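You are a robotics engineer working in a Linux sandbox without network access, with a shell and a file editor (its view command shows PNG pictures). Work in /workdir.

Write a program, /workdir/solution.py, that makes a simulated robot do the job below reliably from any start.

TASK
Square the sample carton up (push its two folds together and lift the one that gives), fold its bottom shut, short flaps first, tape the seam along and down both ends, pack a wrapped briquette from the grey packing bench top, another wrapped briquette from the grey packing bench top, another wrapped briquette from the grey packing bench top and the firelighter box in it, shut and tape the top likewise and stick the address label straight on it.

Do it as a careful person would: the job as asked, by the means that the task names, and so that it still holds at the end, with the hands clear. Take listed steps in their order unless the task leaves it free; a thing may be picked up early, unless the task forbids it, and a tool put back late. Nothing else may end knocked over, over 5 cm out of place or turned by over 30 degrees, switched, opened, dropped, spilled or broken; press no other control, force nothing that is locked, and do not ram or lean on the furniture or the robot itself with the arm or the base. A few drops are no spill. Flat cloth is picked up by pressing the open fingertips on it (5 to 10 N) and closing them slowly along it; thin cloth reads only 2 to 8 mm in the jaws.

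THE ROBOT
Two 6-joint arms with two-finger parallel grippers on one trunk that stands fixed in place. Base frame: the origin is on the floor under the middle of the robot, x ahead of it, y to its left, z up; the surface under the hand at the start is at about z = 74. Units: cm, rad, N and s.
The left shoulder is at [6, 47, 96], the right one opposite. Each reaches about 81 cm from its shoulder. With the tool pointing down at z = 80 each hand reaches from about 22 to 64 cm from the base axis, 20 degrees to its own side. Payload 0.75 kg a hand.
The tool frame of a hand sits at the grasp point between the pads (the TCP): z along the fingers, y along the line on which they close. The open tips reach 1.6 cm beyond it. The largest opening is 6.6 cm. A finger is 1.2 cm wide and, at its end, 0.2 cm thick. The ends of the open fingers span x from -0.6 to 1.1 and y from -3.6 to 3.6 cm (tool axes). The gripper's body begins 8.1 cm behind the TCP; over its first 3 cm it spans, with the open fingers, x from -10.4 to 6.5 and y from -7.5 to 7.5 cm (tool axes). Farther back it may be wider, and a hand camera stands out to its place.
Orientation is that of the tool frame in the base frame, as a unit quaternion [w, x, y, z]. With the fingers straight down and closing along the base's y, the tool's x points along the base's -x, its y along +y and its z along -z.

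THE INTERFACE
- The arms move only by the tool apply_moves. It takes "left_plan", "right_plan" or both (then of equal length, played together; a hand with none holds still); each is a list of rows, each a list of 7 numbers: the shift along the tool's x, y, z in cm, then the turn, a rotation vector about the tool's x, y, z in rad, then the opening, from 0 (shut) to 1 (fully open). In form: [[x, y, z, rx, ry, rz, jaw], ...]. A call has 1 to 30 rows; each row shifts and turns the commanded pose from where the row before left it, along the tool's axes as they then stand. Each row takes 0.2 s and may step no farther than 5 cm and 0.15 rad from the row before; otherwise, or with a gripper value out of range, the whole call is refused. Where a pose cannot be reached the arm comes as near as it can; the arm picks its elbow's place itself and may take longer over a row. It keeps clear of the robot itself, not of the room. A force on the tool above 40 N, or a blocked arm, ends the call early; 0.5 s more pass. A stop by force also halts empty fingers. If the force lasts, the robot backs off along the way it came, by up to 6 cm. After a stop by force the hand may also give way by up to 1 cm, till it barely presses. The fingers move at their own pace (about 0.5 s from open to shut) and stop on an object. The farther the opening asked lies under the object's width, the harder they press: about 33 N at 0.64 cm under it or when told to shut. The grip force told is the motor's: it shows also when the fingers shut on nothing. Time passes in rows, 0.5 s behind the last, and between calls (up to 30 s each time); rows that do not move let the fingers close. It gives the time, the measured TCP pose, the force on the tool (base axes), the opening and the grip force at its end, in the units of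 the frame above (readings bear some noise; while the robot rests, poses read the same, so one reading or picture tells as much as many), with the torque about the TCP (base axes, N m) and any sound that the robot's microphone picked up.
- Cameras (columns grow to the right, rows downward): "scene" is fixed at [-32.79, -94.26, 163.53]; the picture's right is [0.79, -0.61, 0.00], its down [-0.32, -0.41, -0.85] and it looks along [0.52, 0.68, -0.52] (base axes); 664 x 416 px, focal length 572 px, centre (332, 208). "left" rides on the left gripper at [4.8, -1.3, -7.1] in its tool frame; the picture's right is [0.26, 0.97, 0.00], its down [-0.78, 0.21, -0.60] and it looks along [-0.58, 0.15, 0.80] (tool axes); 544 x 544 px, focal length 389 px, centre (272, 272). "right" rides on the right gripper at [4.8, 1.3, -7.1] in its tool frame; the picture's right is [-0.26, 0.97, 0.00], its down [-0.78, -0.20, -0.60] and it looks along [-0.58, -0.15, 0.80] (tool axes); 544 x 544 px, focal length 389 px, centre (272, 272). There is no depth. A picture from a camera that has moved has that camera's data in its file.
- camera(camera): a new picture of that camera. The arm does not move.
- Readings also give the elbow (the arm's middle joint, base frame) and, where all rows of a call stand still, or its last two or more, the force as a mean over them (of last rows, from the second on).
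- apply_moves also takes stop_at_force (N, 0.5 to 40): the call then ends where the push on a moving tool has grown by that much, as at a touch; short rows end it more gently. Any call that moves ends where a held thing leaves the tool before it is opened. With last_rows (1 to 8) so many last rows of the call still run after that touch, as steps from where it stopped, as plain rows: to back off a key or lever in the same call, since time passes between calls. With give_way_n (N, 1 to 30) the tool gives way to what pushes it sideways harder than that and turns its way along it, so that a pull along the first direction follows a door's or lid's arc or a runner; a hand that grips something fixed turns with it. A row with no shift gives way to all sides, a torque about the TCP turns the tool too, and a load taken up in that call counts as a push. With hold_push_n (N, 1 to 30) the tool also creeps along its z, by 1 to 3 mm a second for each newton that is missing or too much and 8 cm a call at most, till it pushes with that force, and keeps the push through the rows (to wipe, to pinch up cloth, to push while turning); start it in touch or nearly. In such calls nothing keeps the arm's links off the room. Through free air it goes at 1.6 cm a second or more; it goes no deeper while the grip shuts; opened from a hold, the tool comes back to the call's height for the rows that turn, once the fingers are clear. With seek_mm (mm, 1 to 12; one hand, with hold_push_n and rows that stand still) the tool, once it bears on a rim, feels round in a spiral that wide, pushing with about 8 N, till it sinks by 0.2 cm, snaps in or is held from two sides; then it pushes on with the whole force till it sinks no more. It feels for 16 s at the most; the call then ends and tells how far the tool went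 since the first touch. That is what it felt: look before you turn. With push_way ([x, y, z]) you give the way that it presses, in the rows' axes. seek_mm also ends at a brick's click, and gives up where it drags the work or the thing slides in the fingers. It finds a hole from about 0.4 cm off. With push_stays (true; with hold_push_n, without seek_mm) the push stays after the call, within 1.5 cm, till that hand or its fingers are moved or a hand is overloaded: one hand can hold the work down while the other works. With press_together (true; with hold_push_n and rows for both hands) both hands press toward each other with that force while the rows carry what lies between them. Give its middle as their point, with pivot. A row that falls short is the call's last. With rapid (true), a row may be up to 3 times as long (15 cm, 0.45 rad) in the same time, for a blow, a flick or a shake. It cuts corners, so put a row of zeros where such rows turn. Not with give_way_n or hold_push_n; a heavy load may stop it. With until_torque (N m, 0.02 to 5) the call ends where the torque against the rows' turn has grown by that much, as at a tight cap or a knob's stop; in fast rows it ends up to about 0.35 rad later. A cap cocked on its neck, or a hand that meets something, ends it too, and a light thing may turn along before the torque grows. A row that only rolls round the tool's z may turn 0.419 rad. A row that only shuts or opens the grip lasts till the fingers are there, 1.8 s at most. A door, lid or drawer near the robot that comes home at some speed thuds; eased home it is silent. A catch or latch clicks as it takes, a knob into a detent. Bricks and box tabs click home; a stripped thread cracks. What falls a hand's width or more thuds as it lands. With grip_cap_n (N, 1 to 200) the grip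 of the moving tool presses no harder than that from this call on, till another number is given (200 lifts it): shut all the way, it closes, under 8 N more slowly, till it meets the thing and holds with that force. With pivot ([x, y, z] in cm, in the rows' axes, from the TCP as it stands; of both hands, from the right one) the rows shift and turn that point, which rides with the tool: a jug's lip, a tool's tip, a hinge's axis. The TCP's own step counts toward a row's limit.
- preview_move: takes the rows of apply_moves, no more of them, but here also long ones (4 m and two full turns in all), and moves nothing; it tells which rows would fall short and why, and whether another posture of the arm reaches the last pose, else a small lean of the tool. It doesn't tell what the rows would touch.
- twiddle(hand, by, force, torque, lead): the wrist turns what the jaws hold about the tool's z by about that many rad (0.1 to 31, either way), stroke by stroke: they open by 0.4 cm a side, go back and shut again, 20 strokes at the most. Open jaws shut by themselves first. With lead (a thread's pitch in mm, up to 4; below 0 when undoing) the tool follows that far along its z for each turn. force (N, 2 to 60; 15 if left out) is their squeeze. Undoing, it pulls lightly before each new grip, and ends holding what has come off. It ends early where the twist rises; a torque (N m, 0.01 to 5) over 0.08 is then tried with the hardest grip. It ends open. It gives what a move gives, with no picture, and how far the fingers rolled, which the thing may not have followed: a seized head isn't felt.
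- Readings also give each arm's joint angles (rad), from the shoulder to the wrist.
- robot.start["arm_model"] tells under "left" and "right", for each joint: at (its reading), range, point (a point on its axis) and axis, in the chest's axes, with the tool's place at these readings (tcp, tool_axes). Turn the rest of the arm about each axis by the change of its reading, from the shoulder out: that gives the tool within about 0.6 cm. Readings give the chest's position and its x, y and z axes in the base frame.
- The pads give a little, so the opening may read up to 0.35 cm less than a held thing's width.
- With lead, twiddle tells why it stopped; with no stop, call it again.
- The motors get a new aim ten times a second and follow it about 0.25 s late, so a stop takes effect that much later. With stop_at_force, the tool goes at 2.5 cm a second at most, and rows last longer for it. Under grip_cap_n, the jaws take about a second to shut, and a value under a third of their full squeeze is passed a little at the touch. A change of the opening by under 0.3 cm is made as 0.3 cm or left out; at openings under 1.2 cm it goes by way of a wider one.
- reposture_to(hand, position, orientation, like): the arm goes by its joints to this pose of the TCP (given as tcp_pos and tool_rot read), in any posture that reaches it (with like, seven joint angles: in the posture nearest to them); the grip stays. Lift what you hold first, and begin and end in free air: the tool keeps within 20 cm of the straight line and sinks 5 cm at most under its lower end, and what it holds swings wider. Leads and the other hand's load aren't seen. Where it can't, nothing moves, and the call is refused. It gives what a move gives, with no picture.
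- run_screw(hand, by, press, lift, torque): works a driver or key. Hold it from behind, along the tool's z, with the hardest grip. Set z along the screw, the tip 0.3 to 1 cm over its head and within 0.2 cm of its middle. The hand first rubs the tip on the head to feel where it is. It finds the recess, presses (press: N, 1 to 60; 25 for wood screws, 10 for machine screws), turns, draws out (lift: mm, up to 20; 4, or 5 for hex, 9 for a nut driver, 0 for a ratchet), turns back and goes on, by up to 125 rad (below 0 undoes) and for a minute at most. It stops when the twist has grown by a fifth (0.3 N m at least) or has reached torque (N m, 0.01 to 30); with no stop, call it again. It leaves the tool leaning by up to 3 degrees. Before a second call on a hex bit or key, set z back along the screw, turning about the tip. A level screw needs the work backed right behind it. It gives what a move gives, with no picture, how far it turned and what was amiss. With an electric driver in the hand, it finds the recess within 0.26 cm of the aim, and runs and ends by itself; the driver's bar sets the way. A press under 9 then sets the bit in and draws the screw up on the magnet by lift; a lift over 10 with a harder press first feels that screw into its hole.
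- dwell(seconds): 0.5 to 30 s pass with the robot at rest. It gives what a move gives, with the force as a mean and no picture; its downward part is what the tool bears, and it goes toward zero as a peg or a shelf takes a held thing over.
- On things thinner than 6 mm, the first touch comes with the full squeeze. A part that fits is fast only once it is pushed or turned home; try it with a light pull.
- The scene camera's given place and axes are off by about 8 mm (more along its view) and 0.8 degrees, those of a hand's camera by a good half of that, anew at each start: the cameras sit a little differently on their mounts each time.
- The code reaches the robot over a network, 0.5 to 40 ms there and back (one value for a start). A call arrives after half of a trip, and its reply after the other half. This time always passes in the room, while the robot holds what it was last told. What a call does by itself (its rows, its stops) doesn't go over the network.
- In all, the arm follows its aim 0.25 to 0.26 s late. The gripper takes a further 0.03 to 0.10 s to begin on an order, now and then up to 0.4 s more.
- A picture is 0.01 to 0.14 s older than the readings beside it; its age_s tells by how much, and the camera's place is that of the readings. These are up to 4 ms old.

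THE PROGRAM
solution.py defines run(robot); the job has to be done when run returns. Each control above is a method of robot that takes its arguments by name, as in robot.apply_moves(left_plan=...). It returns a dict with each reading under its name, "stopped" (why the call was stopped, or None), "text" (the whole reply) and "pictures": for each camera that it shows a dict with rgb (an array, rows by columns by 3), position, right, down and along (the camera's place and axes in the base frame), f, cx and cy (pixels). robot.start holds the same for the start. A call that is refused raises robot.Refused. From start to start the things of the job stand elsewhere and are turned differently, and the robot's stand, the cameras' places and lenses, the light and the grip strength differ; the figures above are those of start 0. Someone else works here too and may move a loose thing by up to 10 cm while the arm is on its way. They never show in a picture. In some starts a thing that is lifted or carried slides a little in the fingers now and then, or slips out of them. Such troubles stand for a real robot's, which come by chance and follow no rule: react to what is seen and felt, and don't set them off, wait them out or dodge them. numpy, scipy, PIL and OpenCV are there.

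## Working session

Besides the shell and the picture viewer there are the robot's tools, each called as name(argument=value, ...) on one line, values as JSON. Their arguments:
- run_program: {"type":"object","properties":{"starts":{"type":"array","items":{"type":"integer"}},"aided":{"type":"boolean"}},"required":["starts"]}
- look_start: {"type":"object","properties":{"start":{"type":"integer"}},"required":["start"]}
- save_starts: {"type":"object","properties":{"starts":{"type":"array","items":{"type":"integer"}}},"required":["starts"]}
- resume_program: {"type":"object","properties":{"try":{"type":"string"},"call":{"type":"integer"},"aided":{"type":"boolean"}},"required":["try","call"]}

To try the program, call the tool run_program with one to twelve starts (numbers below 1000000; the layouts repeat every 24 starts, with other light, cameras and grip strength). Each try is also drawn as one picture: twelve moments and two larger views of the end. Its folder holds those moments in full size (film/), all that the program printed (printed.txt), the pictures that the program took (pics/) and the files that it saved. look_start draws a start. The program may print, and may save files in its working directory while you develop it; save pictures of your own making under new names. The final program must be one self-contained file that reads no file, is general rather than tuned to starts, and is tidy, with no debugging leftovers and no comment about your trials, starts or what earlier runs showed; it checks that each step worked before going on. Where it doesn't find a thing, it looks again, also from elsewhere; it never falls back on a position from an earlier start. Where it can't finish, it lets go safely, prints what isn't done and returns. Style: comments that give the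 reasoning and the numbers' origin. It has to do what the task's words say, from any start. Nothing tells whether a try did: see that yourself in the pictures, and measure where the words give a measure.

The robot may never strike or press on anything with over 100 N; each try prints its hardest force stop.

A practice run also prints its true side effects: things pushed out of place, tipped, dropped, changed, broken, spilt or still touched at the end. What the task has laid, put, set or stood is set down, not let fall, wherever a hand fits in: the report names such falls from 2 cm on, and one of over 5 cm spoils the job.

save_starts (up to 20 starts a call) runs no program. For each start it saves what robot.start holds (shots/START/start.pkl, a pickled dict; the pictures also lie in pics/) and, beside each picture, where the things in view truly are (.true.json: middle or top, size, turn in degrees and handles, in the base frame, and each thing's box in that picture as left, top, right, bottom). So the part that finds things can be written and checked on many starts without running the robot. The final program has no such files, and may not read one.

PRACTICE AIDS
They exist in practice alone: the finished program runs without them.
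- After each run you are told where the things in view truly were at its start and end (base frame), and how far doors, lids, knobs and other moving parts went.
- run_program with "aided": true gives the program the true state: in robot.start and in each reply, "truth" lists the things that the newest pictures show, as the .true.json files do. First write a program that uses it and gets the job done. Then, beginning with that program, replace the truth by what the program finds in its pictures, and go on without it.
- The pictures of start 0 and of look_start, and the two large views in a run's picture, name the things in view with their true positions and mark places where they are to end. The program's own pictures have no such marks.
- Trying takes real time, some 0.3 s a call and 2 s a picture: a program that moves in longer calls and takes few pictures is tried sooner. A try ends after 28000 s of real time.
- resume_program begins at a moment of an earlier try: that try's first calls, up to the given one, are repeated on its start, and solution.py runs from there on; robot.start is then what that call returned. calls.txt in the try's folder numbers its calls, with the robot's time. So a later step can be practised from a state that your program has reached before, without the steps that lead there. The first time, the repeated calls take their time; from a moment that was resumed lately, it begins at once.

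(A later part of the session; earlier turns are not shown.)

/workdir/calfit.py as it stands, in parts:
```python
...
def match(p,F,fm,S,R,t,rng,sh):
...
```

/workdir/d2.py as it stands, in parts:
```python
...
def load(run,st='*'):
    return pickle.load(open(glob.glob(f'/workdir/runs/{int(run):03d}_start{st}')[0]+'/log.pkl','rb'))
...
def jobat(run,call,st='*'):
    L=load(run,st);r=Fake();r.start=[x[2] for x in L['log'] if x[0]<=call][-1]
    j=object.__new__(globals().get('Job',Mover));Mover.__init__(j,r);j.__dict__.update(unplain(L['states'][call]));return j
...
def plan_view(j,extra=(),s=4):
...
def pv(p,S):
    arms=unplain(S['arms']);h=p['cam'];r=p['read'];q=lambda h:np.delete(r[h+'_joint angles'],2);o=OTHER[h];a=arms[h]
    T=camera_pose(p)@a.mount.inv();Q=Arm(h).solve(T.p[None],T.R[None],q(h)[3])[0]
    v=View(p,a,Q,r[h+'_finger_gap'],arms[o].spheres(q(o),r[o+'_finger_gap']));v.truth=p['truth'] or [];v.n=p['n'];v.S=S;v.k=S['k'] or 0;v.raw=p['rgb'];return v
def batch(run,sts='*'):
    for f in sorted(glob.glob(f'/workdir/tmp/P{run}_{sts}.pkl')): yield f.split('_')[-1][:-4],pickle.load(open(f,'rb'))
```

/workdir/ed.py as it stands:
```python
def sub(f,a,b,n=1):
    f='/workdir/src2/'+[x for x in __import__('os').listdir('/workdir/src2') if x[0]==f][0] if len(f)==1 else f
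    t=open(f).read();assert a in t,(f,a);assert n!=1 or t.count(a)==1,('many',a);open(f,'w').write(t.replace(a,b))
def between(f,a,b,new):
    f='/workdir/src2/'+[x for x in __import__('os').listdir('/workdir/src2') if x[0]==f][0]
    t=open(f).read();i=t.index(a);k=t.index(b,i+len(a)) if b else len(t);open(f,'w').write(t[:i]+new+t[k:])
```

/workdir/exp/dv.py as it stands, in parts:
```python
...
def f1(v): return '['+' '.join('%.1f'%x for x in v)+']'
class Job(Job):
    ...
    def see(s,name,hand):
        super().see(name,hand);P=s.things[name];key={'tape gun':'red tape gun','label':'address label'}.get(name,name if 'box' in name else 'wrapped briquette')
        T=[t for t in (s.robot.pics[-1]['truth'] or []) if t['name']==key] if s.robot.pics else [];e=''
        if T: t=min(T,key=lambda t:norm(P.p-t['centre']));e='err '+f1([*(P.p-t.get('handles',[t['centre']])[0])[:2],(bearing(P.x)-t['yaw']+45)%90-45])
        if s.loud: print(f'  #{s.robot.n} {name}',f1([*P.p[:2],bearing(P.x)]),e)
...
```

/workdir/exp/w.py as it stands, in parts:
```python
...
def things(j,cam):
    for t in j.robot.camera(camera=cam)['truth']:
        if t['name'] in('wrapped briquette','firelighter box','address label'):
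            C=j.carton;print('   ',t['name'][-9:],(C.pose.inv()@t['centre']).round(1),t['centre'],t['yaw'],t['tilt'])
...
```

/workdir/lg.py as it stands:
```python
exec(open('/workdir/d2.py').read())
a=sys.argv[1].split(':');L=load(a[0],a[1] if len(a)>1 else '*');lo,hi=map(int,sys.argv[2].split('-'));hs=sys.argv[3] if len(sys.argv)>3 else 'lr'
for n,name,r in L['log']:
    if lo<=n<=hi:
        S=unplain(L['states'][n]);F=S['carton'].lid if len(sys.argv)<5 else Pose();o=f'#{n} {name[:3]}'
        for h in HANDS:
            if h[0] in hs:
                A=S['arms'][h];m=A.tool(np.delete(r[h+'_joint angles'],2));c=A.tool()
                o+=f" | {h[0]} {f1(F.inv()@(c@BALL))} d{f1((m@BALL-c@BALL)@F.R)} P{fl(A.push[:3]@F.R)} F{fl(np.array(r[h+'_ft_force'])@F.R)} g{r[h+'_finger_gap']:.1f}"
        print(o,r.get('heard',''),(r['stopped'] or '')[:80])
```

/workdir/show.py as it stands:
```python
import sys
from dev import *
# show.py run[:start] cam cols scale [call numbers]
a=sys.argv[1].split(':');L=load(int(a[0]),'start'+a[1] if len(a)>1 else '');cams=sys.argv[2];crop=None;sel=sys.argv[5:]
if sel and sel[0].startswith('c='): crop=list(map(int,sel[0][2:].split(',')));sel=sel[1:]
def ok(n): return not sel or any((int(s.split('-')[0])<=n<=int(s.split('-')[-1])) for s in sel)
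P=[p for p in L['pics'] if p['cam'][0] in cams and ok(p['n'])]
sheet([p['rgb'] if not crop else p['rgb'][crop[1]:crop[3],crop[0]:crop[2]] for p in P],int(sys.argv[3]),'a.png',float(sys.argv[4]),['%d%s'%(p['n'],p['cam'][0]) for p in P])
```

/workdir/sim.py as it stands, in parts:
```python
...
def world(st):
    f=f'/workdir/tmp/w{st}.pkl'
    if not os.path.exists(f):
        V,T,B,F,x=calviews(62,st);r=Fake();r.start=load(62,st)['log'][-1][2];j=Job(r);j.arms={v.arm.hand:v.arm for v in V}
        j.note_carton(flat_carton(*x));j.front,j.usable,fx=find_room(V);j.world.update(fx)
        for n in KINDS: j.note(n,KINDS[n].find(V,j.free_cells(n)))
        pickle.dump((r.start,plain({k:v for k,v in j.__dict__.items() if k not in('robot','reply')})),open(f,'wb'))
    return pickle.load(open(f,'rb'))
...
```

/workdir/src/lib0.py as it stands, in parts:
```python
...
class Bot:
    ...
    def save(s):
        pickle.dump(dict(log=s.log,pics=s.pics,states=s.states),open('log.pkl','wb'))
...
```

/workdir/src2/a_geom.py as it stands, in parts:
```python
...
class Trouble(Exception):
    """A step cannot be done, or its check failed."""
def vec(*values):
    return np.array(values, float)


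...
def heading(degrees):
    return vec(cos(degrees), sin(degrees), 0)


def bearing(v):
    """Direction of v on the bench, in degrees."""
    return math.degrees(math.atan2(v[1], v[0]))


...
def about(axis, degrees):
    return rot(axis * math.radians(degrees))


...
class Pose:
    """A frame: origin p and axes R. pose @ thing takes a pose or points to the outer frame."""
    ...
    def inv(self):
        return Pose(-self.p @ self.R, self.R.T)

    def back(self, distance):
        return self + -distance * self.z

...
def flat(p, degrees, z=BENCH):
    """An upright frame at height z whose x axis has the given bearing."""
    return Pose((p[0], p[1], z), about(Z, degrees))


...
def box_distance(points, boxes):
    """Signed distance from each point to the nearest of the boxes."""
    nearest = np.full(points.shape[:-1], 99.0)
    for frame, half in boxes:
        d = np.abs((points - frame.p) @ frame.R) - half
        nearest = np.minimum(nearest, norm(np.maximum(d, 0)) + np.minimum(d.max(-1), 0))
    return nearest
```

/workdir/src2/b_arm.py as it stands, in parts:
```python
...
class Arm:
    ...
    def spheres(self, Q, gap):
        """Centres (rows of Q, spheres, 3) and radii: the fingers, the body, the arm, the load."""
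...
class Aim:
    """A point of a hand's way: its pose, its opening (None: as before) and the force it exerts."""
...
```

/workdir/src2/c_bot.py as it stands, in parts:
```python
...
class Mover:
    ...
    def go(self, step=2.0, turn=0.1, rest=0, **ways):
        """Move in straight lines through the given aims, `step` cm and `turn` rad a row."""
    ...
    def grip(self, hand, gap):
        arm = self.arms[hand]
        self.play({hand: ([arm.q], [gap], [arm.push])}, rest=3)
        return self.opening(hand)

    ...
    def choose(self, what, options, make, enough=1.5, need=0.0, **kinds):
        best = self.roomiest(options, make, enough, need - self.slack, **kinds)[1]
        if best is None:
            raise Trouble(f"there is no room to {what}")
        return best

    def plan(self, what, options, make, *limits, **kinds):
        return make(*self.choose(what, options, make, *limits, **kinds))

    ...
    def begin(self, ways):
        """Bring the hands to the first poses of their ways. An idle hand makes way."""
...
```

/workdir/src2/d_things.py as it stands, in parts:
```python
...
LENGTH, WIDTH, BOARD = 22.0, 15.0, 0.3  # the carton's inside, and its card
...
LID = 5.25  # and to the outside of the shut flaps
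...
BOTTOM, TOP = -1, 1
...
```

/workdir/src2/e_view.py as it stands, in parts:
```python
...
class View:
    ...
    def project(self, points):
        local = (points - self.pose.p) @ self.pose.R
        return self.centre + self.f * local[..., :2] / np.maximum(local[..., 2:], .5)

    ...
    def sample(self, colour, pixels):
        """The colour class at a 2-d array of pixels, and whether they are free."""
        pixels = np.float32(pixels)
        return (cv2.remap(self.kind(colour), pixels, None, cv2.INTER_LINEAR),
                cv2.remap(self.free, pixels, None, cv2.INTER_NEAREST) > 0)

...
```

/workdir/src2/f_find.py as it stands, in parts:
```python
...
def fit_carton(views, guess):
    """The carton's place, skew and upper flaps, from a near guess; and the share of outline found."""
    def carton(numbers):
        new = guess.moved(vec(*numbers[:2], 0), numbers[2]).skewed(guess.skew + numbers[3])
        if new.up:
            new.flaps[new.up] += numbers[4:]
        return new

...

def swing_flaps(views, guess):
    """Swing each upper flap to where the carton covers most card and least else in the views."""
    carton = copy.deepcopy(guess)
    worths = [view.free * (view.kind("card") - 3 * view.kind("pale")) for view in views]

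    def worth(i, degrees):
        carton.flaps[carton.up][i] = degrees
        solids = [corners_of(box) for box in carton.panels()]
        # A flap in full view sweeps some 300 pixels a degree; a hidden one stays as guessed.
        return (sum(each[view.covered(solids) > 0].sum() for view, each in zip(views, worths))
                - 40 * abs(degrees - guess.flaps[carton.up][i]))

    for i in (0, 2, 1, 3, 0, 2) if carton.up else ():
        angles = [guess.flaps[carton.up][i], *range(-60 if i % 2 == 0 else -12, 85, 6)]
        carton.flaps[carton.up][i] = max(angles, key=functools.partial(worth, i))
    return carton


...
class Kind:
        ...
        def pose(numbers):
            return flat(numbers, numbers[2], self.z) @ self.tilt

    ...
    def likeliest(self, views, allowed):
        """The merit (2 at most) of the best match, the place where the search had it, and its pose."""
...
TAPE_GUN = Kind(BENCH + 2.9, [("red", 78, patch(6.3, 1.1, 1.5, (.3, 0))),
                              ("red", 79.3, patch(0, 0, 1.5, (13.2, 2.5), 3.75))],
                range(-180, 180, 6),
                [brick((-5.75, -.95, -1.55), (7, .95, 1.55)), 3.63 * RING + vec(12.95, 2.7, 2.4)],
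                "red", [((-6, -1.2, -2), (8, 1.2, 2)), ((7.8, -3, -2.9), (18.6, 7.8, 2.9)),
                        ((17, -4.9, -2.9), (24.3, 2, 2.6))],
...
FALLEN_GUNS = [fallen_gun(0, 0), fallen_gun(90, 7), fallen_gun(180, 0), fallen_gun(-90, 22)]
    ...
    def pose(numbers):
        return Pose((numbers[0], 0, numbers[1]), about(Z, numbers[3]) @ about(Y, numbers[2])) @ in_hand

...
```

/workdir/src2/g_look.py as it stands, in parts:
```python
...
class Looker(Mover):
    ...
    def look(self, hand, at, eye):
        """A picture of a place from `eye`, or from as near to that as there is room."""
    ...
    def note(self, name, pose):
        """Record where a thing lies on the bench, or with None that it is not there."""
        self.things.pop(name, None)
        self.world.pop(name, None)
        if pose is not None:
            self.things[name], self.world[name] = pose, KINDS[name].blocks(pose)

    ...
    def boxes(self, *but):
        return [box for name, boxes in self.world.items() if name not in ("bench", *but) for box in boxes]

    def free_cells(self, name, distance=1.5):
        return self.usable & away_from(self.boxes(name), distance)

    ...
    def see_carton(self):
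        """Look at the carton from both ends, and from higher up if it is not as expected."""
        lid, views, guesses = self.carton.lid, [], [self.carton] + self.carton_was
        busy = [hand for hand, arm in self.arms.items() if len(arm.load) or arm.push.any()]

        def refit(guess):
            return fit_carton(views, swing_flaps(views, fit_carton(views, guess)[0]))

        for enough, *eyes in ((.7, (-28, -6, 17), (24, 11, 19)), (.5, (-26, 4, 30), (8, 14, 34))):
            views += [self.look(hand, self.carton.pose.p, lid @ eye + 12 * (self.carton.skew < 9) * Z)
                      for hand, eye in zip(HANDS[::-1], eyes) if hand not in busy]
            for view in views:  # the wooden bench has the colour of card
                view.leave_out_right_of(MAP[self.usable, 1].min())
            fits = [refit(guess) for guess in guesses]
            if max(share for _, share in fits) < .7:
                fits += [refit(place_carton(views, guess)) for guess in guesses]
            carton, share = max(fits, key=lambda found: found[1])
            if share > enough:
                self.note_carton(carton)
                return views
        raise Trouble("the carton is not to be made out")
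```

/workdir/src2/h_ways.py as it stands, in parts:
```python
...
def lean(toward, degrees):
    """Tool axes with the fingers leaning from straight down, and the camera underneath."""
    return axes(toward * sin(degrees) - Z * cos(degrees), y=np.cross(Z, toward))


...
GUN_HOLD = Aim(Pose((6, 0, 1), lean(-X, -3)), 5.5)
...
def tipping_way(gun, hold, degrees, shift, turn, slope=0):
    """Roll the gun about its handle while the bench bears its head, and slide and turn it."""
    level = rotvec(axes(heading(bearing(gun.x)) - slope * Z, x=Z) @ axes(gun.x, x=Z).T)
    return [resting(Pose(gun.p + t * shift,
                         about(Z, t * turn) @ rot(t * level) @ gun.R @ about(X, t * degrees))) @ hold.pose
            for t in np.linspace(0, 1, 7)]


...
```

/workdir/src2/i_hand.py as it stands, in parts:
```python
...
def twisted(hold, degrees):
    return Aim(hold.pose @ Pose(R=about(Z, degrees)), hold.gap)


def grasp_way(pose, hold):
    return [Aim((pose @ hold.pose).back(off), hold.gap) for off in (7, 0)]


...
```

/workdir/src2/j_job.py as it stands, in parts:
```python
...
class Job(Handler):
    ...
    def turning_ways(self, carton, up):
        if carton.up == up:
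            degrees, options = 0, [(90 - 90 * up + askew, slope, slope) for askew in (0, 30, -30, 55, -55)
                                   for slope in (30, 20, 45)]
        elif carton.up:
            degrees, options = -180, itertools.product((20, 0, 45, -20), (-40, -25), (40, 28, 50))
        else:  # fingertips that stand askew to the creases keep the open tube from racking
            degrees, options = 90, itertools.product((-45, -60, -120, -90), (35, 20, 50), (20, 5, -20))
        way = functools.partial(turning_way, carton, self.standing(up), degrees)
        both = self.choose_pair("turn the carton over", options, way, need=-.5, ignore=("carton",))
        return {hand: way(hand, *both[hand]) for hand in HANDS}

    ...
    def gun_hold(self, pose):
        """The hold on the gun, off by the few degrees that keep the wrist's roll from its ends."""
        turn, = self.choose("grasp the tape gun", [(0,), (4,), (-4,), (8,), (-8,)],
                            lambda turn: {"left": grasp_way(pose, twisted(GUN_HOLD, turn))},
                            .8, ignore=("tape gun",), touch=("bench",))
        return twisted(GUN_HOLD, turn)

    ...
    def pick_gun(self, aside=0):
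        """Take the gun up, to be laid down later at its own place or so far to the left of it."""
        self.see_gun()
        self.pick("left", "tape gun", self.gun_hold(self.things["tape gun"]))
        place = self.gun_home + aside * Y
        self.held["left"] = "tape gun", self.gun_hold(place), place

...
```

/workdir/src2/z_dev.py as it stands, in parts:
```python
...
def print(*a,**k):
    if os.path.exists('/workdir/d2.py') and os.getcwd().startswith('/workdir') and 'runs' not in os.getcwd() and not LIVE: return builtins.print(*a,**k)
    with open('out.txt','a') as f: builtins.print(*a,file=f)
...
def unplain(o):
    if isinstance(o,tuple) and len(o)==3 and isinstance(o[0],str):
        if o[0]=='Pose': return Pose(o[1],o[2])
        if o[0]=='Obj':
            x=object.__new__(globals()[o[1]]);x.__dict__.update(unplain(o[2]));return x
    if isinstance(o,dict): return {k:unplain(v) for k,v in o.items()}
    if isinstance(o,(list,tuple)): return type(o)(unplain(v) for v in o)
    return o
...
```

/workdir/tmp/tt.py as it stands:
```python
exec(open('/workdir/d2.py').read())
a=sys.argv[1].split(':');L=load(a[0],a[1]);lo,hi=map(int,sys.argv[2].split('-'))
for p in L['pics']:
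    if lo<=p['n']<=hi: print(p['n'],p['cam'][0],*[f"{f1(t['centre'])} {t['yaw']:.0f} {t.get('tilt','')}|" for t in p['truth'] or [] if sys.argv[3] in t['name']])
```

```bash
cd /workdir && cat > tmp/e.py <<'E'
from ed import *
sub('f','''def swing_flaps(views, guess):''','''def shows_tape(views, carton):
    """How well the ends of the bottom's tape are seen where this carton would have them.

    Nothing else tells which way up it stands: the outline is the same.
    """
    def seen(view):
        wall = np.sign((view.pose.p - carton.pose.p) @ carton.pose.x) * (LENGTH / 2 + BOARD)
        points = vec(*itertools.product([wall], (-1, 0, 1), (1.5 - LID, 3 - LID)))
        return np.multiply(*view.sample("orange", view.project(carton.pose @ points[None]))).mean()

    return max(map(seen, views))


def swing_flaps(views, guess):''')
sub('g','''carton, share = max(fits, key=lambda found: found[1])''','''carton, share = max(fits, key=lambda found: found[1] + .3 * shows_tape(views, found[0]))''')
E
PYTHONPATH=. python3 tmp/e.py
cat > tmp/fl.py <<'E'
exec(open('/workdir/d2.py').read())
for st,P in batch(97):
    V=[pv(p,S) for p,S in P if p['cam']!='scene' and S['k']==7 and S['carton_was']]
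    if not V: continue
    V=V[:2]
    S=V[0].S;gs=[unplain(S['carton'])]+list(unplain(S['carton_was']))
    o=[]
    for g in gs:
        c,sh=fit_carton(V,swing_flaps(V,fit_carton(V,g)[0]))
        o.append((c.up,round(float(sh),2),round(float(shows_tape(V,c)),2)))
    print(st,o)
E
./py tmp/fl.py; ./tr 97 165; ./py tmp/tt.py 97:165 300-345 gun
```

```text
144 [(1, 0.62, 1.0), (-1, 0.61, 0.0)]
145 [(1, 0.79, 1.0), (-1, 0.58, 0.0)]
146 [(1, 0.7, 1.0), (-1, 0.55, 0.0)]
149 [(1, 0.79, 1.0), (-1, 0.64, 0.0)]
151 [(1, 0.61, 0.93), (-1, 0.67, 0.0)]
153 [(1, 0.65, 1.0), (-1, 0.3, 0.1)]
154 [(1, 0.72, 1.0), (-1, 0.63, 0.0)]
156 [(1, 0.69, 1.0), (-1, 0.68, 0.0)]
159 [(1, 0.78, 1.0), (-1, 0.64, 0.0)]
161 [(1, 0.77, 1.0), (-1, 0.6, 0.0)]
163 [(1, 0.81, 1.0), (-1, 0.66, 0.0)]
165 [(1, 0.63, 1.0), (-1, 0.64, 0.0)]
## start165
  !! #203  < fold_long>
fold the bottom's long flaps: a long flap has not folded.
  !! #319  < return_gun put follow begin travel play>
put the tape gun back: stopped in row 24 (left hand): the held thing left the tool; the commanded pose is now the measured one.
  NO ROOM roll the tape gun over [3, 1, 1, 0]  l/19: joint2 r0 -6.0;
  !! #328  < return_gun see_gun roll_gun plan >
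put the tape gun back: there is no room to roll the tape gun over.
  !! #336  < return_gun see_gun roll_gun plan >
  !! #344  < return_gun see_gun roll_gun plan >
  NO ROOM turn the carton over [(20, -40, 40), (20, -40, 28)]  l/39: r/39: wrist -0.8; robot r16 s12 0.5;
  !! #360  < open_top stand turning_ways choose_pair >
turn the carton over and open its top: there is no room to turn the carton over.
  !! #681  < tack take_gun pick_gun see_gun roll_gun plan >
tack the top shut: there is no room to roll the tape gun over.
  !! #695  < tack take_gun pick_gun see_gun roll_gun plan >
  !! #709  < tack take_gun pick_gun see_gun roll_gun plan >
  !! #723  < tack take_gun pick_gun see_gun roll_gun plan >
GAVE UP
  !! #731  < return_gun see_gun roll_gun plan >
gun: there is no room to roll the tape gun over.
  !! #739  < return_gun see_gun roll_gun plan >
  !! #747  < return_gun see_gun roll_gun plan >
  !! #755  < return_gun see_gun roll_gun plan >
END 761 1596.3
325 l [60.3 81.2 78.9] -39 90|
328 l [60.3 81.2 78.9] -39 90|
333 l [60.3 81.2 78.9] -39 90|
336 l [60.3 81.2 78.9] -39 90|
341 l [60.3 81.2 78.9] -39 90|
344 l [60.3 81.2 78.9] -39 90|
```

```bash
cd /workdir && ./py lg.py 97:165 316-322 l 1 | cut -c1-260; ./py show.py 97:165 l 3 1 320-328; cat > tmp/g1.py <<'E'
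exec(open('/workdir/d2.py').read())
j=jobat(97,329,165)
g=j.things['tape gun'];print(g.p,g.R.round(2),j.gun_home.p,bearing(j.gun_home.x),j.front,j.gun_swings)
L=load(97,165)
for n,name,r,*rest in L['log']:
    if n==319: print(name,rest[0].keys() if rest else None); 
Image.fromarray(plan_view(j)).save('tmp/b.png')
E
./py tmp/g1.py
```

```text
#316 app | l [47.8 47.8 116.1] d[0.3 -0.1 -0.1] P[0 0 4] F[0 -0 -7] g2.2  
#317 app | l [47.9 48.0 116.7] d[0.2 -0.2 -0.0] P[0 0 4] F[1 0 -7] g2.2  
#318 app | l [47.9 48.0 116.7] d[0.2 -0.2 0.1] P[0 0 4] F[2 0 -6] g2.2  
#319 app | l [50.6 67.9 83.9] d[0.7 0.5 0.8] P[0 0 0] F[2 1 -0] g0.0 thud stopped in row 24 (left hand): the held thing left the tool; the commanded pose 
#320 rep | l [51.3 68.3 84.6] d[-0.1 -0.0 -0.0] P[0 0 0] F[-3 0 -1] g0.0  
#321 rep | l [51.3 68.3 84.6] d[-0.1 -0.0 -0.0] P[0 0 0] F[-3 -2 -1] g0.0  
#322 app | l [51.3 68.3 84.6] d[-0.1 0.0 -0.0] P[0 0 0] F[1 -0 -1] g6.6  
[52.8  86.98 77.1 ] [[ 0.73  0.29  0.62]
 [-0.57 -0.23  0.79]
 [ 0.37 -0.93  0.  ]] [44.68 68.41 76.9 ] -5.111301846242656 25.5 False
apply_moves None
```

View /workdir/tmp/a.png

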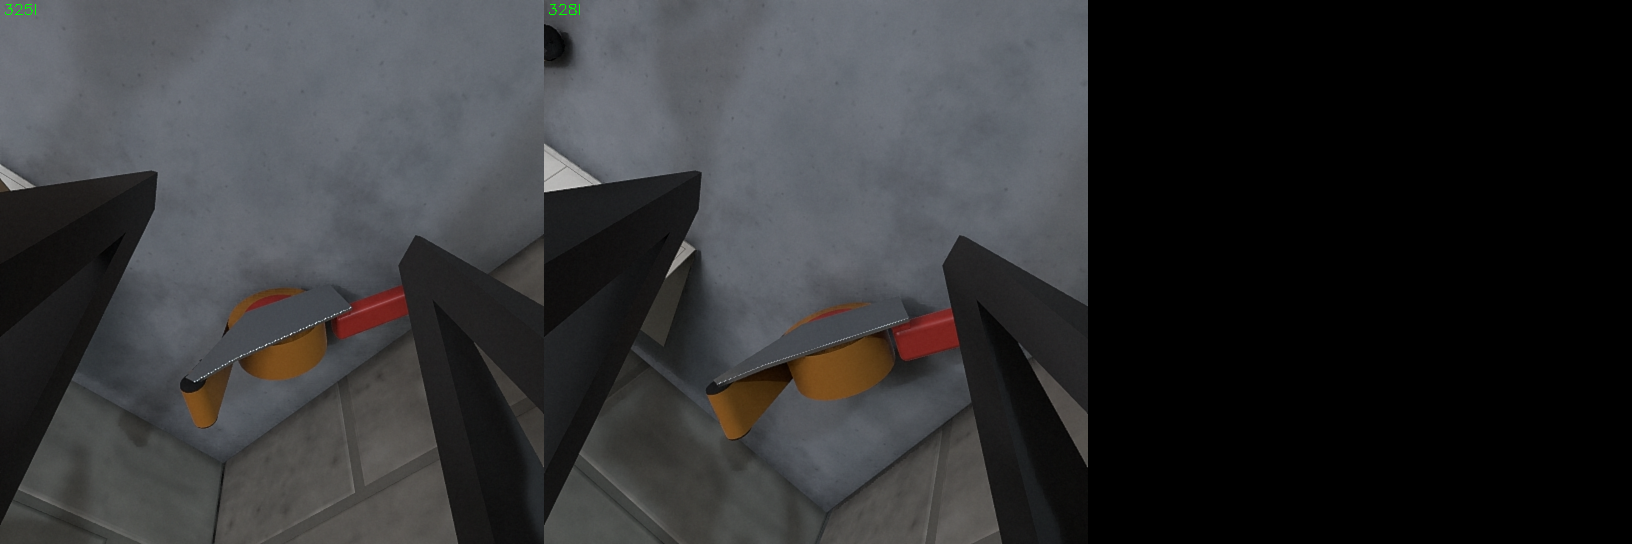

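```bash
cd /workdir && cat src2/z_dev.py | cut -c1-240; cat src2/a_geom.py | sed -n 1,128p
```

```text
# ---- development hooks (never part of the final file)
import pickle, time, copy
np.set_printoptions(precision=2, suppress=True, linewidth=170)
import builtins,os
def print(*a,**k):
    if os.path.exists('/workdir/d2.py') and os.getcwd().startswith('/workdir') and 'runs' not in os.getcwd() and not LIVE: return builtins.print(*a,**k)
    with open('out.txt','a') as f: builtins.print(*a,file=f)
LIVE=[];Arm.steepest=90
def plain(o):
    if isinstance(o,Pose): return ('Pose',o.p,o.R)
    if type(o).__name__ in globals() and hasattr(o,'__dict__') and type(o).__module__==Pose.__module__: return ('Obj',type(o).__name__,plain(o.__dict__))
    if isinstance(o,dict): return {k:plain(v) for k,v in o.items()}
    if isinstance(o,(list,tuple)): return type(o)(plain(v) for v in o)
    return copy.deepcopy(o)
def unplain(o):
    if isinstance(o,tuple) and len(o)==3 and isinstance(o[0],str):
        if o[0]=='Pose': return Pose(o[1],o[2])
        if o[0]=='Obj':
            x=object.__new__(globals()[o[1]]);x.__dict__.update(unplain(o[2]));return x
    if isinstance(o,dict): return {k:unplain(v) for k,v in o.items()}
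    if isinstance(o,(list,tuple)): return type(o)(unplain(v) for v in o)
    return o
class Spy:
    def __init__(s,robot):
        s._r=robot;s.start=robot.start;s.Refused=robot.Refused;s.n=0;s.log=[];s.pics=[];s.states={};s.job=None;s.truth={};s.verbose=True
        s.take(robot.start)
    def take(s,r):
        s.fresh={}
        for t in r.get('truth') or []: s.fresh.setdefault(t['name'].replace('sample carton ',''),t)
        s.truth.update(s.fresh)
    def __getattr__(s,name):
        def call(**kw):
            r=getattr(s._r,name)(**kw);s.n+=1;j=s.job
            s.states[s.n]=plain({k:v for k,v in j.__dict__.items() if k not in("roll_gun",'robot','reply','views','shots')})
            if name=='camera':
                pic=dict(r['pictures'][kw['camera']]);s.take(r)
                pic.update(cam=kw['camera'],n=s.n,truth=r.get('truth'),read={k:v for k,v in j.reply.items() if k not in('pictures','truth','text','arm_model')});s.pics.append(pic)
            else:
                s.log.append((s.n,name,{k:v for k,v in r.items() if k not in('pictures','truth','text')}))
                extra={k:v for k,v in r.items() if not k.startswith(('left_','right_','chest')) and k not in('t','text','truth','pictures','stopped') and 'allow' not in k and 'stop' not in k}
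                for h in HANDS:
                    if h+'_plan' in kw and (s.verbose or r['stopped'] or extra):
                        a=j.arms[h];m=a.tool(np.delete(r[h+'_joint angles'],2));c=a.tool()
                        print(f'#{s.n} {h[0]}',c.p.round(1),'d',(m.p-c.p).round(1),'r%.1f'%np.degrees(norm(rotvec(m.R.T@c.R))),'F',np.round(r[h+'_ft_force']),'g',r[h+'_finger_gap'],(r['stopped'] or '')[:90],extra or '')
                if name=='reposture_to' and s.n>2: print(f'#{s.n} reposture',kw['hand'],np.array(j.reply[kw['hand']+'_joint angles'])-kw['like'])
            return r
        return call
def angles(j,*cams):
    s=j.robot;T={}
    for c in cams: s.camera(camera=c);T.update(s.fresh)
    if not cams: T=s.fresh
    s.last=T
    d={''.join(w[0] for w in k.split()[:2]):t['now'] for k,t in T.items() if 'now' in t}
    w=d.pop('bw',None);w=None if w is None else round(180-w,1);w=d.pop('lw',w);w=d.pop('rw',w)
    print('   #%d wall'%s.n,w,' '.join(f'{k}={v:.0f}' for k,v in sorted(d.items(),key=lambda kv:kv[0][::-1])),*[(t.get('centre',t.get('top')),t.get('yaw'),t.get('tilt')) for k,t in T.items() if k in('sample carton',)])
STATE=None
def run(robot):
    LIVE.append(1);spy=Spy(robot);j=spy.job=globals().get('Job',Mover)(spy)
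    try:
        if STATE:
            spy.n=STATE[0];j.__dict__.update(unplain(STATE[1]))
            if 'left_tcp_pos' not in j.reply: j.reply=spy.dwell(seconds=.5)
        main(j)
    except BaseException:
        import traceback;print(traceback.format_exc());raise
    finally: pickle.dump(dict(log=spy.log,pics=spy.pics,states=spy.states),open('log.pkl','wb'))
def usecal(j,st=18):
    C={18:(([.12,.1,-.3,.07,.72,2.3],[.14,.03,-.18]),([.39,.06,.18,-1.08,-.07,1.4],[.13,-.1,-.18]))}[st]
    for h,c in zip(HANDS,C): j.arms[h].offset=np.radians(c[0]);j.arms[h].shift=vec(*c[1])
import contextlib
import copy
import functools
import itertools
import math
import re

import cv2
import numpy as np
from scipy.interpolate import interp1d
from scipy.ndimage import gaussian_filter1d, minimum_filter1d
from scipy.spatial.transform import Rotation

# ----------------------------------------------------------------------------------------------
# Geometry. Lengths are in cm; angles are in rad unless a function says degrees.
# ----------------------------------------------------------------------------------------------

X, Y, Z = np.eye(3)
HANDS = ("left", "right")
OTHER = {"left": "right", "right": "left"}
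BENCH = 74.0  # height of the bench top, from the task


class Trouble(Exception):
    """A step cannot be done, or its check failed."""


def vec(*values):
    return np.array(values, float)


def norm(v):
    return np.linalg.norm(v, axis=-1)


def unit(v):
    v = np.asarray(v, float)
    return v / np.linalg.norm(v, axis=-1, keepdims=True)


def cos(degrees):
    return np.cos(np.radians(degrees))


def sin(degrees):
    return np.sin(np.radians(degrees))


def heading(degrees):
    return vec(cos(degrees), sin(degrees), 0)


def bearing(v):
    """Direction of v on the bench, in degrees."""
    return math.degrees(math.atan2(v[1], v[0]))


def rot(v):
    return cv2.Rodrigues(np.asarray(v, float))[0]


def about(axis, degrees):
    return rot(axis * math.radians(degrees))


def rotvec(R):
    return Rotation.from_matrix(R).as_rotvec()


def axes(z, x=None, y=None):
    """The rotation with this z axis whose x (or y) axis is nearest to the one given."""
    z = unit(z)
    y = np.cross(z, x) if y is None else np.asarray(y, float)
    y = unit(y - z * (y @ z))
    return np.column_stack([np.cross(y, z), y, z])


class Pose:
    """A frame: origin p and axes R. pose @ thing takes a pose or points to the outer frame."""

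    def __init__(self, p=(0, 0, 0), R=np.eye(3)):
        self.p, self.R = np.array(p, float), np.array(R, float)
        self.x, self.y, self.z = self.R.T

    def __matmul__(self, thing):
        if isinstance(thing, Pose):
            return Pose(self.p + self.R @ thing.p, self.R @ thing.R)
        return self.p + np.asarray(thing, float) @ self.R.T

    def __add__(self, shift):
        return Pose(self.p + shift, self.R)

    def __sub__(self, shift):
        return Pose(self.p - shift, self.R)

    def inv(self):
        return Pose(-self.p @ self.R, self.R.T)

    def back(self, distance):
        return self + -distance * self.z

    def turned(self, R, centre):
        return Pose(centre + R @ (self.p - centre), R @ self.R)


def flat(p, degrees, z=BENCH):
    """An upright frame at height z whose x axis has the given bearing."""
    return Pose((p[0], p[1], z), about(Z, degrees))


def placed(R, local, point):
    """The pose with axes R whose own point `local` lies at `point`."""
    return Pose(point - R @ local, R)


def block(frame, low, high):
    """A box, as (pose of its middle, half sizes), from two opposite corners in a frame."""
    low, high = np.array(low, float), np.array(high, float)
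    return Pose(frame @ ((low + high) / 2), frame.R), np.abs(high - low) / 2


def box_distance(points, boxes):
    """Signed distance from each point to the nearest of the boxes."""
    nearest = np.full(points.shape[:-1], 99.0)
    for frame, half in boxes:
        d = np.abs((points - frame.p) @ frame.R) - half
        nearest = np.minimum(nearest, norm(np.maximum(d, 0)) + np.minimum(d.max(-1), 0))
    return nearest
```

```bash
cd /workdir && cat exp/dv.py | cut -c1-260; ls tmp/*.py | tr '\n' ' '; grep -l "left the tool" runs/0[6-9]*/out.txt | wc -l; ls -d runs/0[6-9]* | wc -l; grep -h -B1 "left the tool" runs/0[7-9]*/out.txt | grep '!!' | cut -c1-120 | sed 's/#[0-9]*//' | sort | uniq -c
```

```text
NAMES=('front','left','back','right')
def truecarton(T,old=None):
    sk=[T[k]['now'] if k!='back wall' else 180-T[k]['now'] for k in('left wall','right wall','back wall') if k in T]
    C=Carton(Pose(),np.mean(sk) if sk else old.skew if old else 90);A=[];B=[];DA=[];DB=[]
    for i,k in enumerate(NAMES):
        f=C.wall(i)[0];w=T.get(k+' wall' if i else 'sample carton')
        if w: A.append(f.p-.15*f.y);B.append(w['centre'])
        if w and i: DA.append(-Z);DB.append(w['axis'])
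        for e,n in((BOTTOM,'bottom'),(TOP,'top')):
            t=T.get(f'{k} {n} flap');C.flaps[e][i]=t['now'] if t else np.nan
            if t: g=C.flap(e,i);A+=[g.p-.15*f.y,g.p-.15*f.y+3.8*g.z];B+=[t['pivot'],t['centre']];DA.append(-g.x);DB.append(t['axis'])
    A=np.array(A);B=np.array(B,float)
    R=Rotation.align_vectors(np.vstack([B-B.mean(0),5*np.array(DB)]),np.vstack([A-A.mean(0),5*np.array(DA)]))[0].as_matrix()
    C.pose=Pose(B.mean(0)-R@A.mean(0),R);return C
def why(j,ways,touch=(),ignore=(),poke=()):
    rows=interpolate({h:j.aims(h,w) for h,w in ways.items()},2.5,.2);H={};out='';paths=j.rate(ways,99)[1]
    for h,(P,R,g,_) in rows.items():
        Q=paths[h];low=JOINT_LOW.copy();low[2]=ELBOW_OFFSET+.3;m=np.minimum(Q-low,JOINT_HIGH-Q);k=np.unravel_index(m.argmin(),m.shape)
        out+=f' {h[0]}/{len(Q)}:'+(f' joint{k[1]} r{k[0]} {20*m.min():.1f};' if m.min()<.05 else '')+(f' wrist {wrist_room(Q):.1f};' if wrist_room(Q)<1 else '');c,r=H[h]=j.hull(h,Q,g)
        for n,b in j.world.items():
            if n in ignore: continue
            d=box_distance(c,b)-r
            if n=='robot': d[:,:ARM]-=1.7
            if n in touch: d[:,:FINGERS]=99;d[:,FINGERS+len(BODY)+9:]=99
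            if n in poke: d[:,[0,len(FINGER)]]=99
            k=np.unravel_index(d.argmin(),d.shape)
            if d.min()<1: out+=f' {n} r{k[0]} s{k[1]} {d.min():.1f};'
    if len(H)==2:
        (c,r),(c2,r2)=H['left'],H['right'];d=norm(c[:,:,None]-c2[:,None])-r[:,None]-r2-1;k=np.unravel_index(d.argmin(),d.shape)
        if d.min()<1: out+=f' apart {[int(v) for v in k]} {d.min():.1f}'
    return out
ALLWHY=0
def reason(e):
    tb=e.__traceback__;o=' <'
    while tb:
        f=tb.tb_frame;o+=f' {f.f_code.co_name}';L=f.f_locals
        if f.f_code.co_name=='go' and 'Q' in L and 'cannot reach' in str(e):
            Q=L['Q'];low=JOINT_LOW.copy();low[2]=ELBOW_OFFSET+.1;m=np.minimum(Q-low,JOINT_HIGH-Q);k=np.unravel_index(m.argmin(),m.shape);o+=f' joint{k[1]}={Q[k]:.2f} r{k[0]}/{len(Q)}'
        if f.f_code.co_name=='roll': o+=str(L['track'][-1])
        tb=tb.tb_next
    return o+'>'
def fl(v): return '['+' '.join('%.0f'%x for x in v)+']'
def f1(v): return '['+' '.join('%.1f'%x for x in v)+']'
class Job(Job):
    k=0;loud=1
    def shoot(s,hand):
        v=super().shoot(hand);s.robot.acc={**s.robot.__dict__.get('acc',{}),**s.robot.fresh};return v
    def choose(s,what,options,make,*a,**kw):
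        options=list(options);kinds={k:v for k,v in kw.items() if k in('touch','poke','ignore')};quiet=what=='look' or GOODS[0] in kw.get('ignore',())
        try: o=super().choose(what,options,make,*a,**kw)
        except Trouble:
            if ALLWHY and what!='look':
                for o in options[:ALLWHY]: print('     ',[x for x in o if not isinstance(x,Aim)],why(s,make(*o),**kinds))
            if not quiet and options: o=max(options,key=lambda o:s.rate(make(*o),**kinds)[0]);print('  NO ROOM',what,[x for x in o if not isinstance(x,Aim)],why(s,make(*o),**kinds))
            raise
        r=0 if quiet else s.rate(make(*o),**kinds)[0]
        if not quiet and (s.loud>1 or s.loud and r<-.3): print('  ',what,[x for x in o if not isinstance(x,Aim)],'%.1f'%r,why(s,make(*o),**kinds))
        return o
    def attempt(s,what,step,*a):
        def wrapped(*a):
            try: return step(*a)
            except (Trouble,s.robot.Refused) as e: print('  !!',f'#{s.robot.n}',reason(e));raise
        return super().attempt(what,wrapped,*a)
    def see_carton(s):
        s.robot.acc={}
        try: return super().see_carton()
        finally:
            C=s.carton;t=''
            if any('flap' in k for k in s.robot.acc):
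                T=truecarton(s.robot.acc,C);t='err '+f1([*(C.pose.p-T.pose.p),bearing(C.pose.x)-bearing(T.pose.x)])+' true %.0f '%T.skew+fl(T.flaps[C.up or 1])+(' TILT %.2f'%T.pose.z[2] if .02<abs(T.pose.z[2])<.999 else '')
            if s.loud: print(f'  #{s.robot.n} carton',f1([*C.pose.p[:2],bearing(C.pose.x)]),'%.0f'%C.skew,fl(C.flaps[C.up or 1]),'sh %.2f'%LAST[0],t)
    def see(s,name,hand):
        super().see(name,hand);P=s.things[name];key={'tape gun':'red tape gun','label':'address label'}.get(name,name if 'box' in name else 'wrapped briquette')
        T=[t for t in (s.robot.pics[-1]['truth'] or []) if t['name']==key] if s.robot.pics else [];e=''
        if T: t=min(T,key=lambda t:norm(P.p-t['centre']));e='err '+f1([*(P.p-t.get('handles',[t['centre']])[0])[:2],(bearing(P.x)-t['yaw']+45)%90-45])
        if s.loud: print(f'  #{s.robot.n} {name}',f1([*P.p[:2],bearing(P.x)]),e)
    def stuck_label(s):
        r=super().stuck_label()
        if r: q=s.carton.lid.inv()@r;print(f'  #{s.robot.n} LABEL',f1([*q.p[:2],(bearing(q.x)+90)%180-90]))
        return r
LAST=[0]
_fc=fit_carton
def fit_carton(v,g):
    r=_fc(v,g);k=id(v[-1]);LAST[:]=[max(r[1],LAST[0]) if LAST[-1] is v[-1] else r[1],v[-1]];return r
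_fg=fit_held_gun
def fit_held_gun(v,t,g):
    r=_fg(v,t,g);N=GUN_HOLD.pose.inv();r and print('   in hand',f1(r@GUN_ROLLER-N@GUN_ROLLER),f1(np.degrees(rotvec(r.R@N.R.T))));return r
UPTO=99;VERB=()
def main(j):
    S=j.steps()
    while j.k<min(len(S),UPTO):
        s=j.robot;s.verbose=j.k in VERB;s.states[s.n]=plain({k:v for k,v in j.__dict__.items() if k not in('robot','reply')})
        if j.loud: print(f'== {j.k} {S[j.k][0]} @{s.n} t={j.reply["t"]}')
        if not j.attempt(*S[j.k]): print('GAVE UP');break
        j.k+=1
    if j.gun_home and UPTO>50: j.attempt('gun',j.return_gun)
    j.attempt('finish',j.finish)
    print('END',j.robot.n,j.reply['t'])
def trace(j,lid,tag=''):
    s=j.robot;s.camera(camera='scene');T=s.fresh;o=f'#{s.n} {tag}'
    t=T.get('red tape gun')
    if t and 'left' in j.held:
        W=j.where('left');a,b=W.inv()@t['handles'][0],W.inv()@t['centre'];N=GUN_HOLD.pose.inv()
        R=Rotation.align_vectors([b-a],[N.R@vec(9.34,1.7,0)])[0].as_matrix();G=lid.inv()@W@Pose(a,R@N.R)
        o+=' roller '+f1(G@GUN_ROLLER-1.15*Z)+' tilt %.0f'%np.degrees(np.arctan2(-G.x[0],-G.x[2]))+' inh '+f1(np.degrees(rotvec(R)))
    if any('flap' in k for k in T):
        C=truecarton(T,j.carton);o+=' C '+f1([*(lid.inv()@C.lid.p),bearing(C.pose.x)-bearing(lid.x)])+fl(C.flaps[C.up or 1])
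    print(o,'F',fl(np.array(j.reply['left_ft_force'])@lid.R),'g%.2f'%j.opening('left'),j.heard)
def traced(cls):
    class T(cls):
        def go(s,step=2.,turn=.1,rest=0,**w):
            if s.k in TRACE and list(w)==['left'] and 'left' in s.held and s.arms['right'].push.any() and isinstance(w['left'],list):
                heard='';lid=s.carton.lid
                for a in w['left']:
                    super().go(step,turn,rest,left=[a]);heard+=s.heard;G=lid.inv()@a.pose@s.held['left'][1].pose.inv()
                    trace(s,lid,f1((G@GUN_ROLLER-1.15*Z)[::2])+fl((a.push[:3]@lid.R)[::2]))
                s.heard=heard
            else: super().go(step,turn,rest,**w)
    return T
TRACE=();Job=traced(Job)
tmp/allwhy.py tmp/bx.py tmp/bx2.py tmp/cf.py tmp/cl.py tmp/cv.py tmp/e.py tmp/e1.py tmp/edge.py tmp/ex.py tmp/feas.py tmp/fitk.py tmp/fl.py tmp/g.py tmp/g1.py tmp/g81.py tmp/gf.py tmp/gf2.py tmp/gr.py tmp/hg.py tmp/l9.py tmp/lab.py tmp/lay.py tmp/lo.py tmp/nw.py tmp/p1.py tmp/pk.py tmp/pkall.py tmp/pv.py tmp/pvw.py tmp/q.py tmp/seeall.py tmp/sq.py tmp/sq2.py tmp/sqf.py tmp/sw.py tmp/t.py tmp/tt.py tmp/wg.py 10
102
      2   !!   < wrapped pack shift pick go go play>
      2   !!   < wrapped pack shift put follow begin travel play>
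      3   !!   < wrapped return_gun put follow begin travel play>
      2   !!   < wrapped return_gun put follow go go play>
      2   !!   < wrapped tack take_gun begin travel play>
      1   !!   < wrapped tape put follow begin travel play>
      1   !!   < wrapped tape put follow go go play>
```

```bash
cd /workdir && cat > tmp/e.py <<'E'
from ed import *
between('j','''    def gun_hold(self, pose):''','''    def pick_gun(self''','''    def gun_hold(self, pose):
        """The hold on the gun, off by the few degrees that keep the wrist's roll from its ends."""
        turn, = self.choose("grasp the tape gun", [(0,), (4,), (-4,), (8,), (-8,)],
                            lambda turn: {"left": grasp_way(pose, twisted(GUN_HOLD, turn))},
                            .8, ignore=("tape gun",), touch=("bench",))
        return twisted(GUN_HOLD, turn)

    def roll_gun(self, gun):
        """Draw the fallen gun toward its place, with a quarter turn toward its proper side.

        From its wrong side it has to be stood right on its edge, with the handle raised to make room
        for the gripper. From an edge it tips over by itself after some 30 degrees. Where only a
        slanting hand reaches it, it is just drawn nearer.
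        """
        home, flipped = self.gun_home, gun.z[2] < -.5
        across = heading(bearing(gun.p - self.arms["left"].shoulder) - 90)
        turn = (bearing(home.x) - bearing(gun.x) + 180) % 360 - 180

        def ways(degrees, slant, along, way_round, part, aside):
            R = about(across, slant) @ lean(way_round * heading(bearing(gun.x)), 0)
            hold = Aim(gun.inv() @ Pose(gun @ (along, 0, 0) + .7 * Z, R), 5)
            way = tipping_way(gun, hold, degrees, part[0] * (home.p - gun.p) + aside * Y,
                              part[1] * turn, .22 * (degrees < -90))
            off = way[-1] + (8 + along) * way_round * way[-1].x if degrees < -90 else way[-1].back(6)
            return {"left": grasp_way(gun, hold) + way[1:] + [Aim(off, 3 if degrees < -90 else 5)]}

        rolls = [(-97 if flipped else -58 * round(gun.y[2]), 0), (0, 15), (0, 30), (0, 45)]
        options = [(*roll, *rest) for roll in rolls for rest in itertools.product(
            (3, 0, -3), (-1, 1), ((1, 1), (.5, .5), (.8, 0), (.2, .2)), (0, -4, 4, 8))]
        way = self.plan("roll the tape gun over", options, ways, .4, -.5,
                        ignore=("tape gun",), touch=("bench",))["left"]
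        self.begin({"left": way})
        self.go(rest=2, left=way[1])
        self.grip("left", 0)
        self.go(step=1, turn=.05, left=way[2:-1])
        self.grip("left", way[-1].gap)
        self.go(step=1, left=way[-1])
        self.note("tape gun", way[-2] @ way[1].pose.inv() @ gun)

    def see_gun(self):
        for _ in range(5 * self.gun_fell):
            p = self.things["tape gun"] @ (7, 0, 0)
            views = [self.look("left", p, p + eye) for eye in ((-10, -8, 38), (-14, 8, 34))]
            merit, _, gun = max((kind.likeliest(views, self.free_cells("tape gun", 0))
                                 for kind in FALLEN_GUNS), key=lambda match: match[0])
            if merit < .8:
                break
            self.note("tape gun", gun)
            with contextlib.suppress(Trouble):
                self.gun_fell = not (gun.z[2] > .5 and self.gun_hold(gun))
            if not self.gun_fell:
                break
            self.roll_gun(gun)
        self.see("tape gun", "left")

''')
E
PYTHONPATH=. python3 tmp/e.py; grep -n "def pick_gun" src2/j_job.py
cat > tmp/g1.py <<'E'
exec(open('/workdir/d2.py').read())
import time
j=jobat(97,329,165);j.loud=2;j.slack=0
class Stop(Exception): pass
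def b(w): raise Stop
j.begin=b
def t(g):
    t0=time.time()
    try: j.roll_gun(g)
    except Stop: return 1,time.time()-t0
    except Trouble: return 0,time.time()-t0
print(t(j.things['tape gun']))
print(j.world['room'][1][0].p[1]-j.world['room'][1][1][1])
j.loud=0
rng=np.random.default_rng(1)
for i in range(40):
    k=rng.integers(4);K=FALLEN_GUNS[k];g=flat(j.gun_home.p+rng.normal(0,8,3),bearing(j.gun_home.x)+rng.normal(0,45),K.z)@K.tilt
    if box_distance(g@TAPE_GUN.spheres[:,:3],j.boxes('tape gun')).min()<2: continue
    print(k,g.p[:2].round(),round(bearing(g.x)),t(g))
E
./py tmp/g1.py
```

```text
407:    def pick_gun(self, aside=0):
   roll the tape gun over [0, 15, 3, -1, (1, 1), 0] 0.9  l/19: room r3 s18 0.9;
(1, 0.20667791366577148)
93.0
1 [51. 71.] 36 (1, 0.060292720794677734)
2 [48. 64.] 11 (1, 0.08752846717834473)
0 [45. 73.] -12 (1, 0.00937652587890625)
0 [41. 73.] -18 (1, 0.007946491241455078)
3 [43. 68.] 53 (1, 0.010007858276367188)
3 [46. 70.] -55 (1, 0.04183816909790039)
2 [31. 70.] -60 (1, 0.20415258407592773)
2 [39. 68.] -10 (1, 0.20925474166870117)
2 [45. 64.] 35 (1, 0.056977033615112305)
1 [36. 76.] -61 (1, 0.07651376724243164)
0 [42. 69.] -49 (1, 0.008412837982177734)
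1 [46. 65.] 29 (1, 0.05036211013793945)
3 [31. 70.] -19 (1, 0.04086589813232422)
3 [51. 70.] -21 (1, 0.04014396667480469)
1 [33. 68.] 30 (1, 0.0218353271484375)
2 [32. 59.] 25 (1, 0.05168342590332031)
3 [40. 68.] 16 (1, 0.03905057907104492)
2 [47. 68.] 42 (1, 0.05519533157348633)
0 [27. 67.] -69 (1, 0.009845972061157227)
2 [39. 75.] 25 (1, 0.03263115882873535)
2 [54. 71.] -73 (1, 0.20600533485412598)
0 [44. 63.] -14 (1, 0.009172677993774414)
0 [51. 69.] -37 (1, 0.008060455322265625)
1 [36. 74.] -74 (1, 0.07591080665588379)
2 [25. 73.] -50 (1, 0.21060681343078613)
2 [42. 61.] -56 (1, 0.20946049690246582)
2 [36. 80.] -8 (1, 0.20370721817016602)
1 [41. 67.] 8 (1, 0.019568443298339844)
3 [35. 75.] -53 (1, 0.042204856872558594)
3 [62. 61.] 68 (1, 0.07367992401123047)
0 [35. 70.] -5 (1, 0.0077478885650634766)
3 [43. 63.] 26 (1, 0.0421442985534668)
2 [50. 84.] -32 (1, 0.20673823356628418)
3 [44. 69.] 3 (1, 0.04175066947937012)
2 [31. 75.] -58 (1, 0.21042203903198242)
```

```bash
cd /workdir && cat > tmp/e.py <<'E'
from ed import *
between('j','''        rolls = [(-97 if''','''        self.begin({"left": way})
        self.go(rest=2, left=way[1])''','''        options = list(itertools.product((3, 0, -3), (-1, 1), ((1, 1), (.5, .5), (.8, 0), (.2, .2)),
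                                         (0, -4, 4, 8)))
        for roll in ((-97 if flipped else -58 * round(gun.y[2]), 0), (0, 15), (0, 30), (0, 45)):
            with contextlib.suppress(Trouble):
                way = self.plan("roll it", options, functools.partial(ways, *roll), .4, -.5,
                                ignore=("tape gun",), touch=("bench",))["left"]
                break
        else:
            raise Trouble("the fallen tape gun is out of reach")
''')
sub('j','''itertools.product((20, 0, 45, -20), (-40, -25), (40, 28, 50))''','''itertools.product((20, 0, 45, -20, 32, 10, 60), (-40, -25, -50),
                                                       (40, 28, 50, 18))''')
E
PYTHONPATH=. python3 tmp/e.py
cat > tmp/g2.py <<'E'
exec(open('/workdir/d2.py').read())
import time
for st in (144,145,146,149,151,153,154,156,159,161,163,165):
    L=load(97,st);n=min(n for n,S in L['states'].items() if S.get('k')==7)
    j=jobat(97,n,st);j.loud=2;j.slack=0;t=time.time()
    try: j.turning_ways(j.carton,TOP)
    except Trouble as e: print(e)
    print(st,n,f1([*j.carton.pose.p[:2],bearing(j.carton.pose.x)]),f1([*j.spot.p[:2],bearing(j.spot.x)]),'%.1f'%(time.time()-t))
E
./py tmp/g2.py
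```

```text
   turn the carton over [(20, -40, 40), (20, -50, 40)] 0.8  l/39: r/39: wrist 0.8;
144 360 [34.0 23.4 75.6] [35.0 24.0 66.0] 1.7
   turn the carton over [(20, -40, 40), (10, -40, 28)] 0.9  l/38: r/38: wrist 0.9;
145 326 [36.3 19.8 66.8] [37.0 20.0 66.0] 1.7
   turn the carton over [(20, -40, 40), (32, -50, 50)] 0.9  l/39: r/39: wrist 0.9;
146 312 [36.7 20.9 60.9] [37.0 20.0 66.0] 1.7
   turn the carton over [(20, -40, 40), (32, -50, 50)] 0.7  l/38: r/38: wrist 0.8; robot r17 s25 0.7; label r21 s18 1.0;
149 320 [36.4 19.7 59.8] [37.0 20.0 66.0] 1.8
   turn the carton over [(20, -40, 40), (10, -40, 50)] 0.8  l/38: r/38: wrist 0.9; robot r14 s12 0.8;
151 331 [33.6 21.7 68.5] [35.0 22.0 69.0] 1.8
  NO ROOM turn the carton over [(20, -40, 40), (20, -50, 50)]  l/39: r/39: wrist 0.7; robot r16 s12 -0.6; third briquette r23 s12 0.7;
there is no room to turn the carton over
153 365 [30.7 17.3 71.5] [34.0 26.0 72.0] 2.2
   turn the carton over [(-20, -40, 50), (0, -40, 28)] 0.8  l/39: r/39: wrist 0.8; robot r38 s17 0.9;
154 309 [35.8 19.8 71.7] [37.0 20.0 66.0] 1.7
   turn the carton over [(20, -40, 40), (10, -40, 40)] 0.9  l/38: r/38: wrist 0.9;
156 319 [35.6 19.5 66.3] [37.0 20.0 66.0] 1.7
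   turn the carton over [(20, -40, 40), (0, -40, 50)] 0.7  l/38: r/38: wrist 0.7; robot r14 s12 0.9;
159 311 [32.3 22.8 73.1] [34.0 24.0 72.0] 1.7
   turn the carton over [(20, -40, 40), (10, -40, 40)] 0.8  l/38: r/38: wrist 0.8;
161 309 [36.3 19.8 65.2] [37.0 20.0 66.0] 1.7
   turn the carton over [(20, -40, 40), (32, -50, 40)] 0.7  l/38: r/38: wrist 0.7;
163 306 [36.4 19.3 64.4] [37.0 20.0 66.0] 1.7
   turn the carton over [(20, -40, 40), (10, -40, 50)] 0.9  l/39: r/39: wrist 0.9; robot r17 s25 0.9;
165 352 [34.5 20.7 66.3] [35.0 21.0 69.0] 1.8
```

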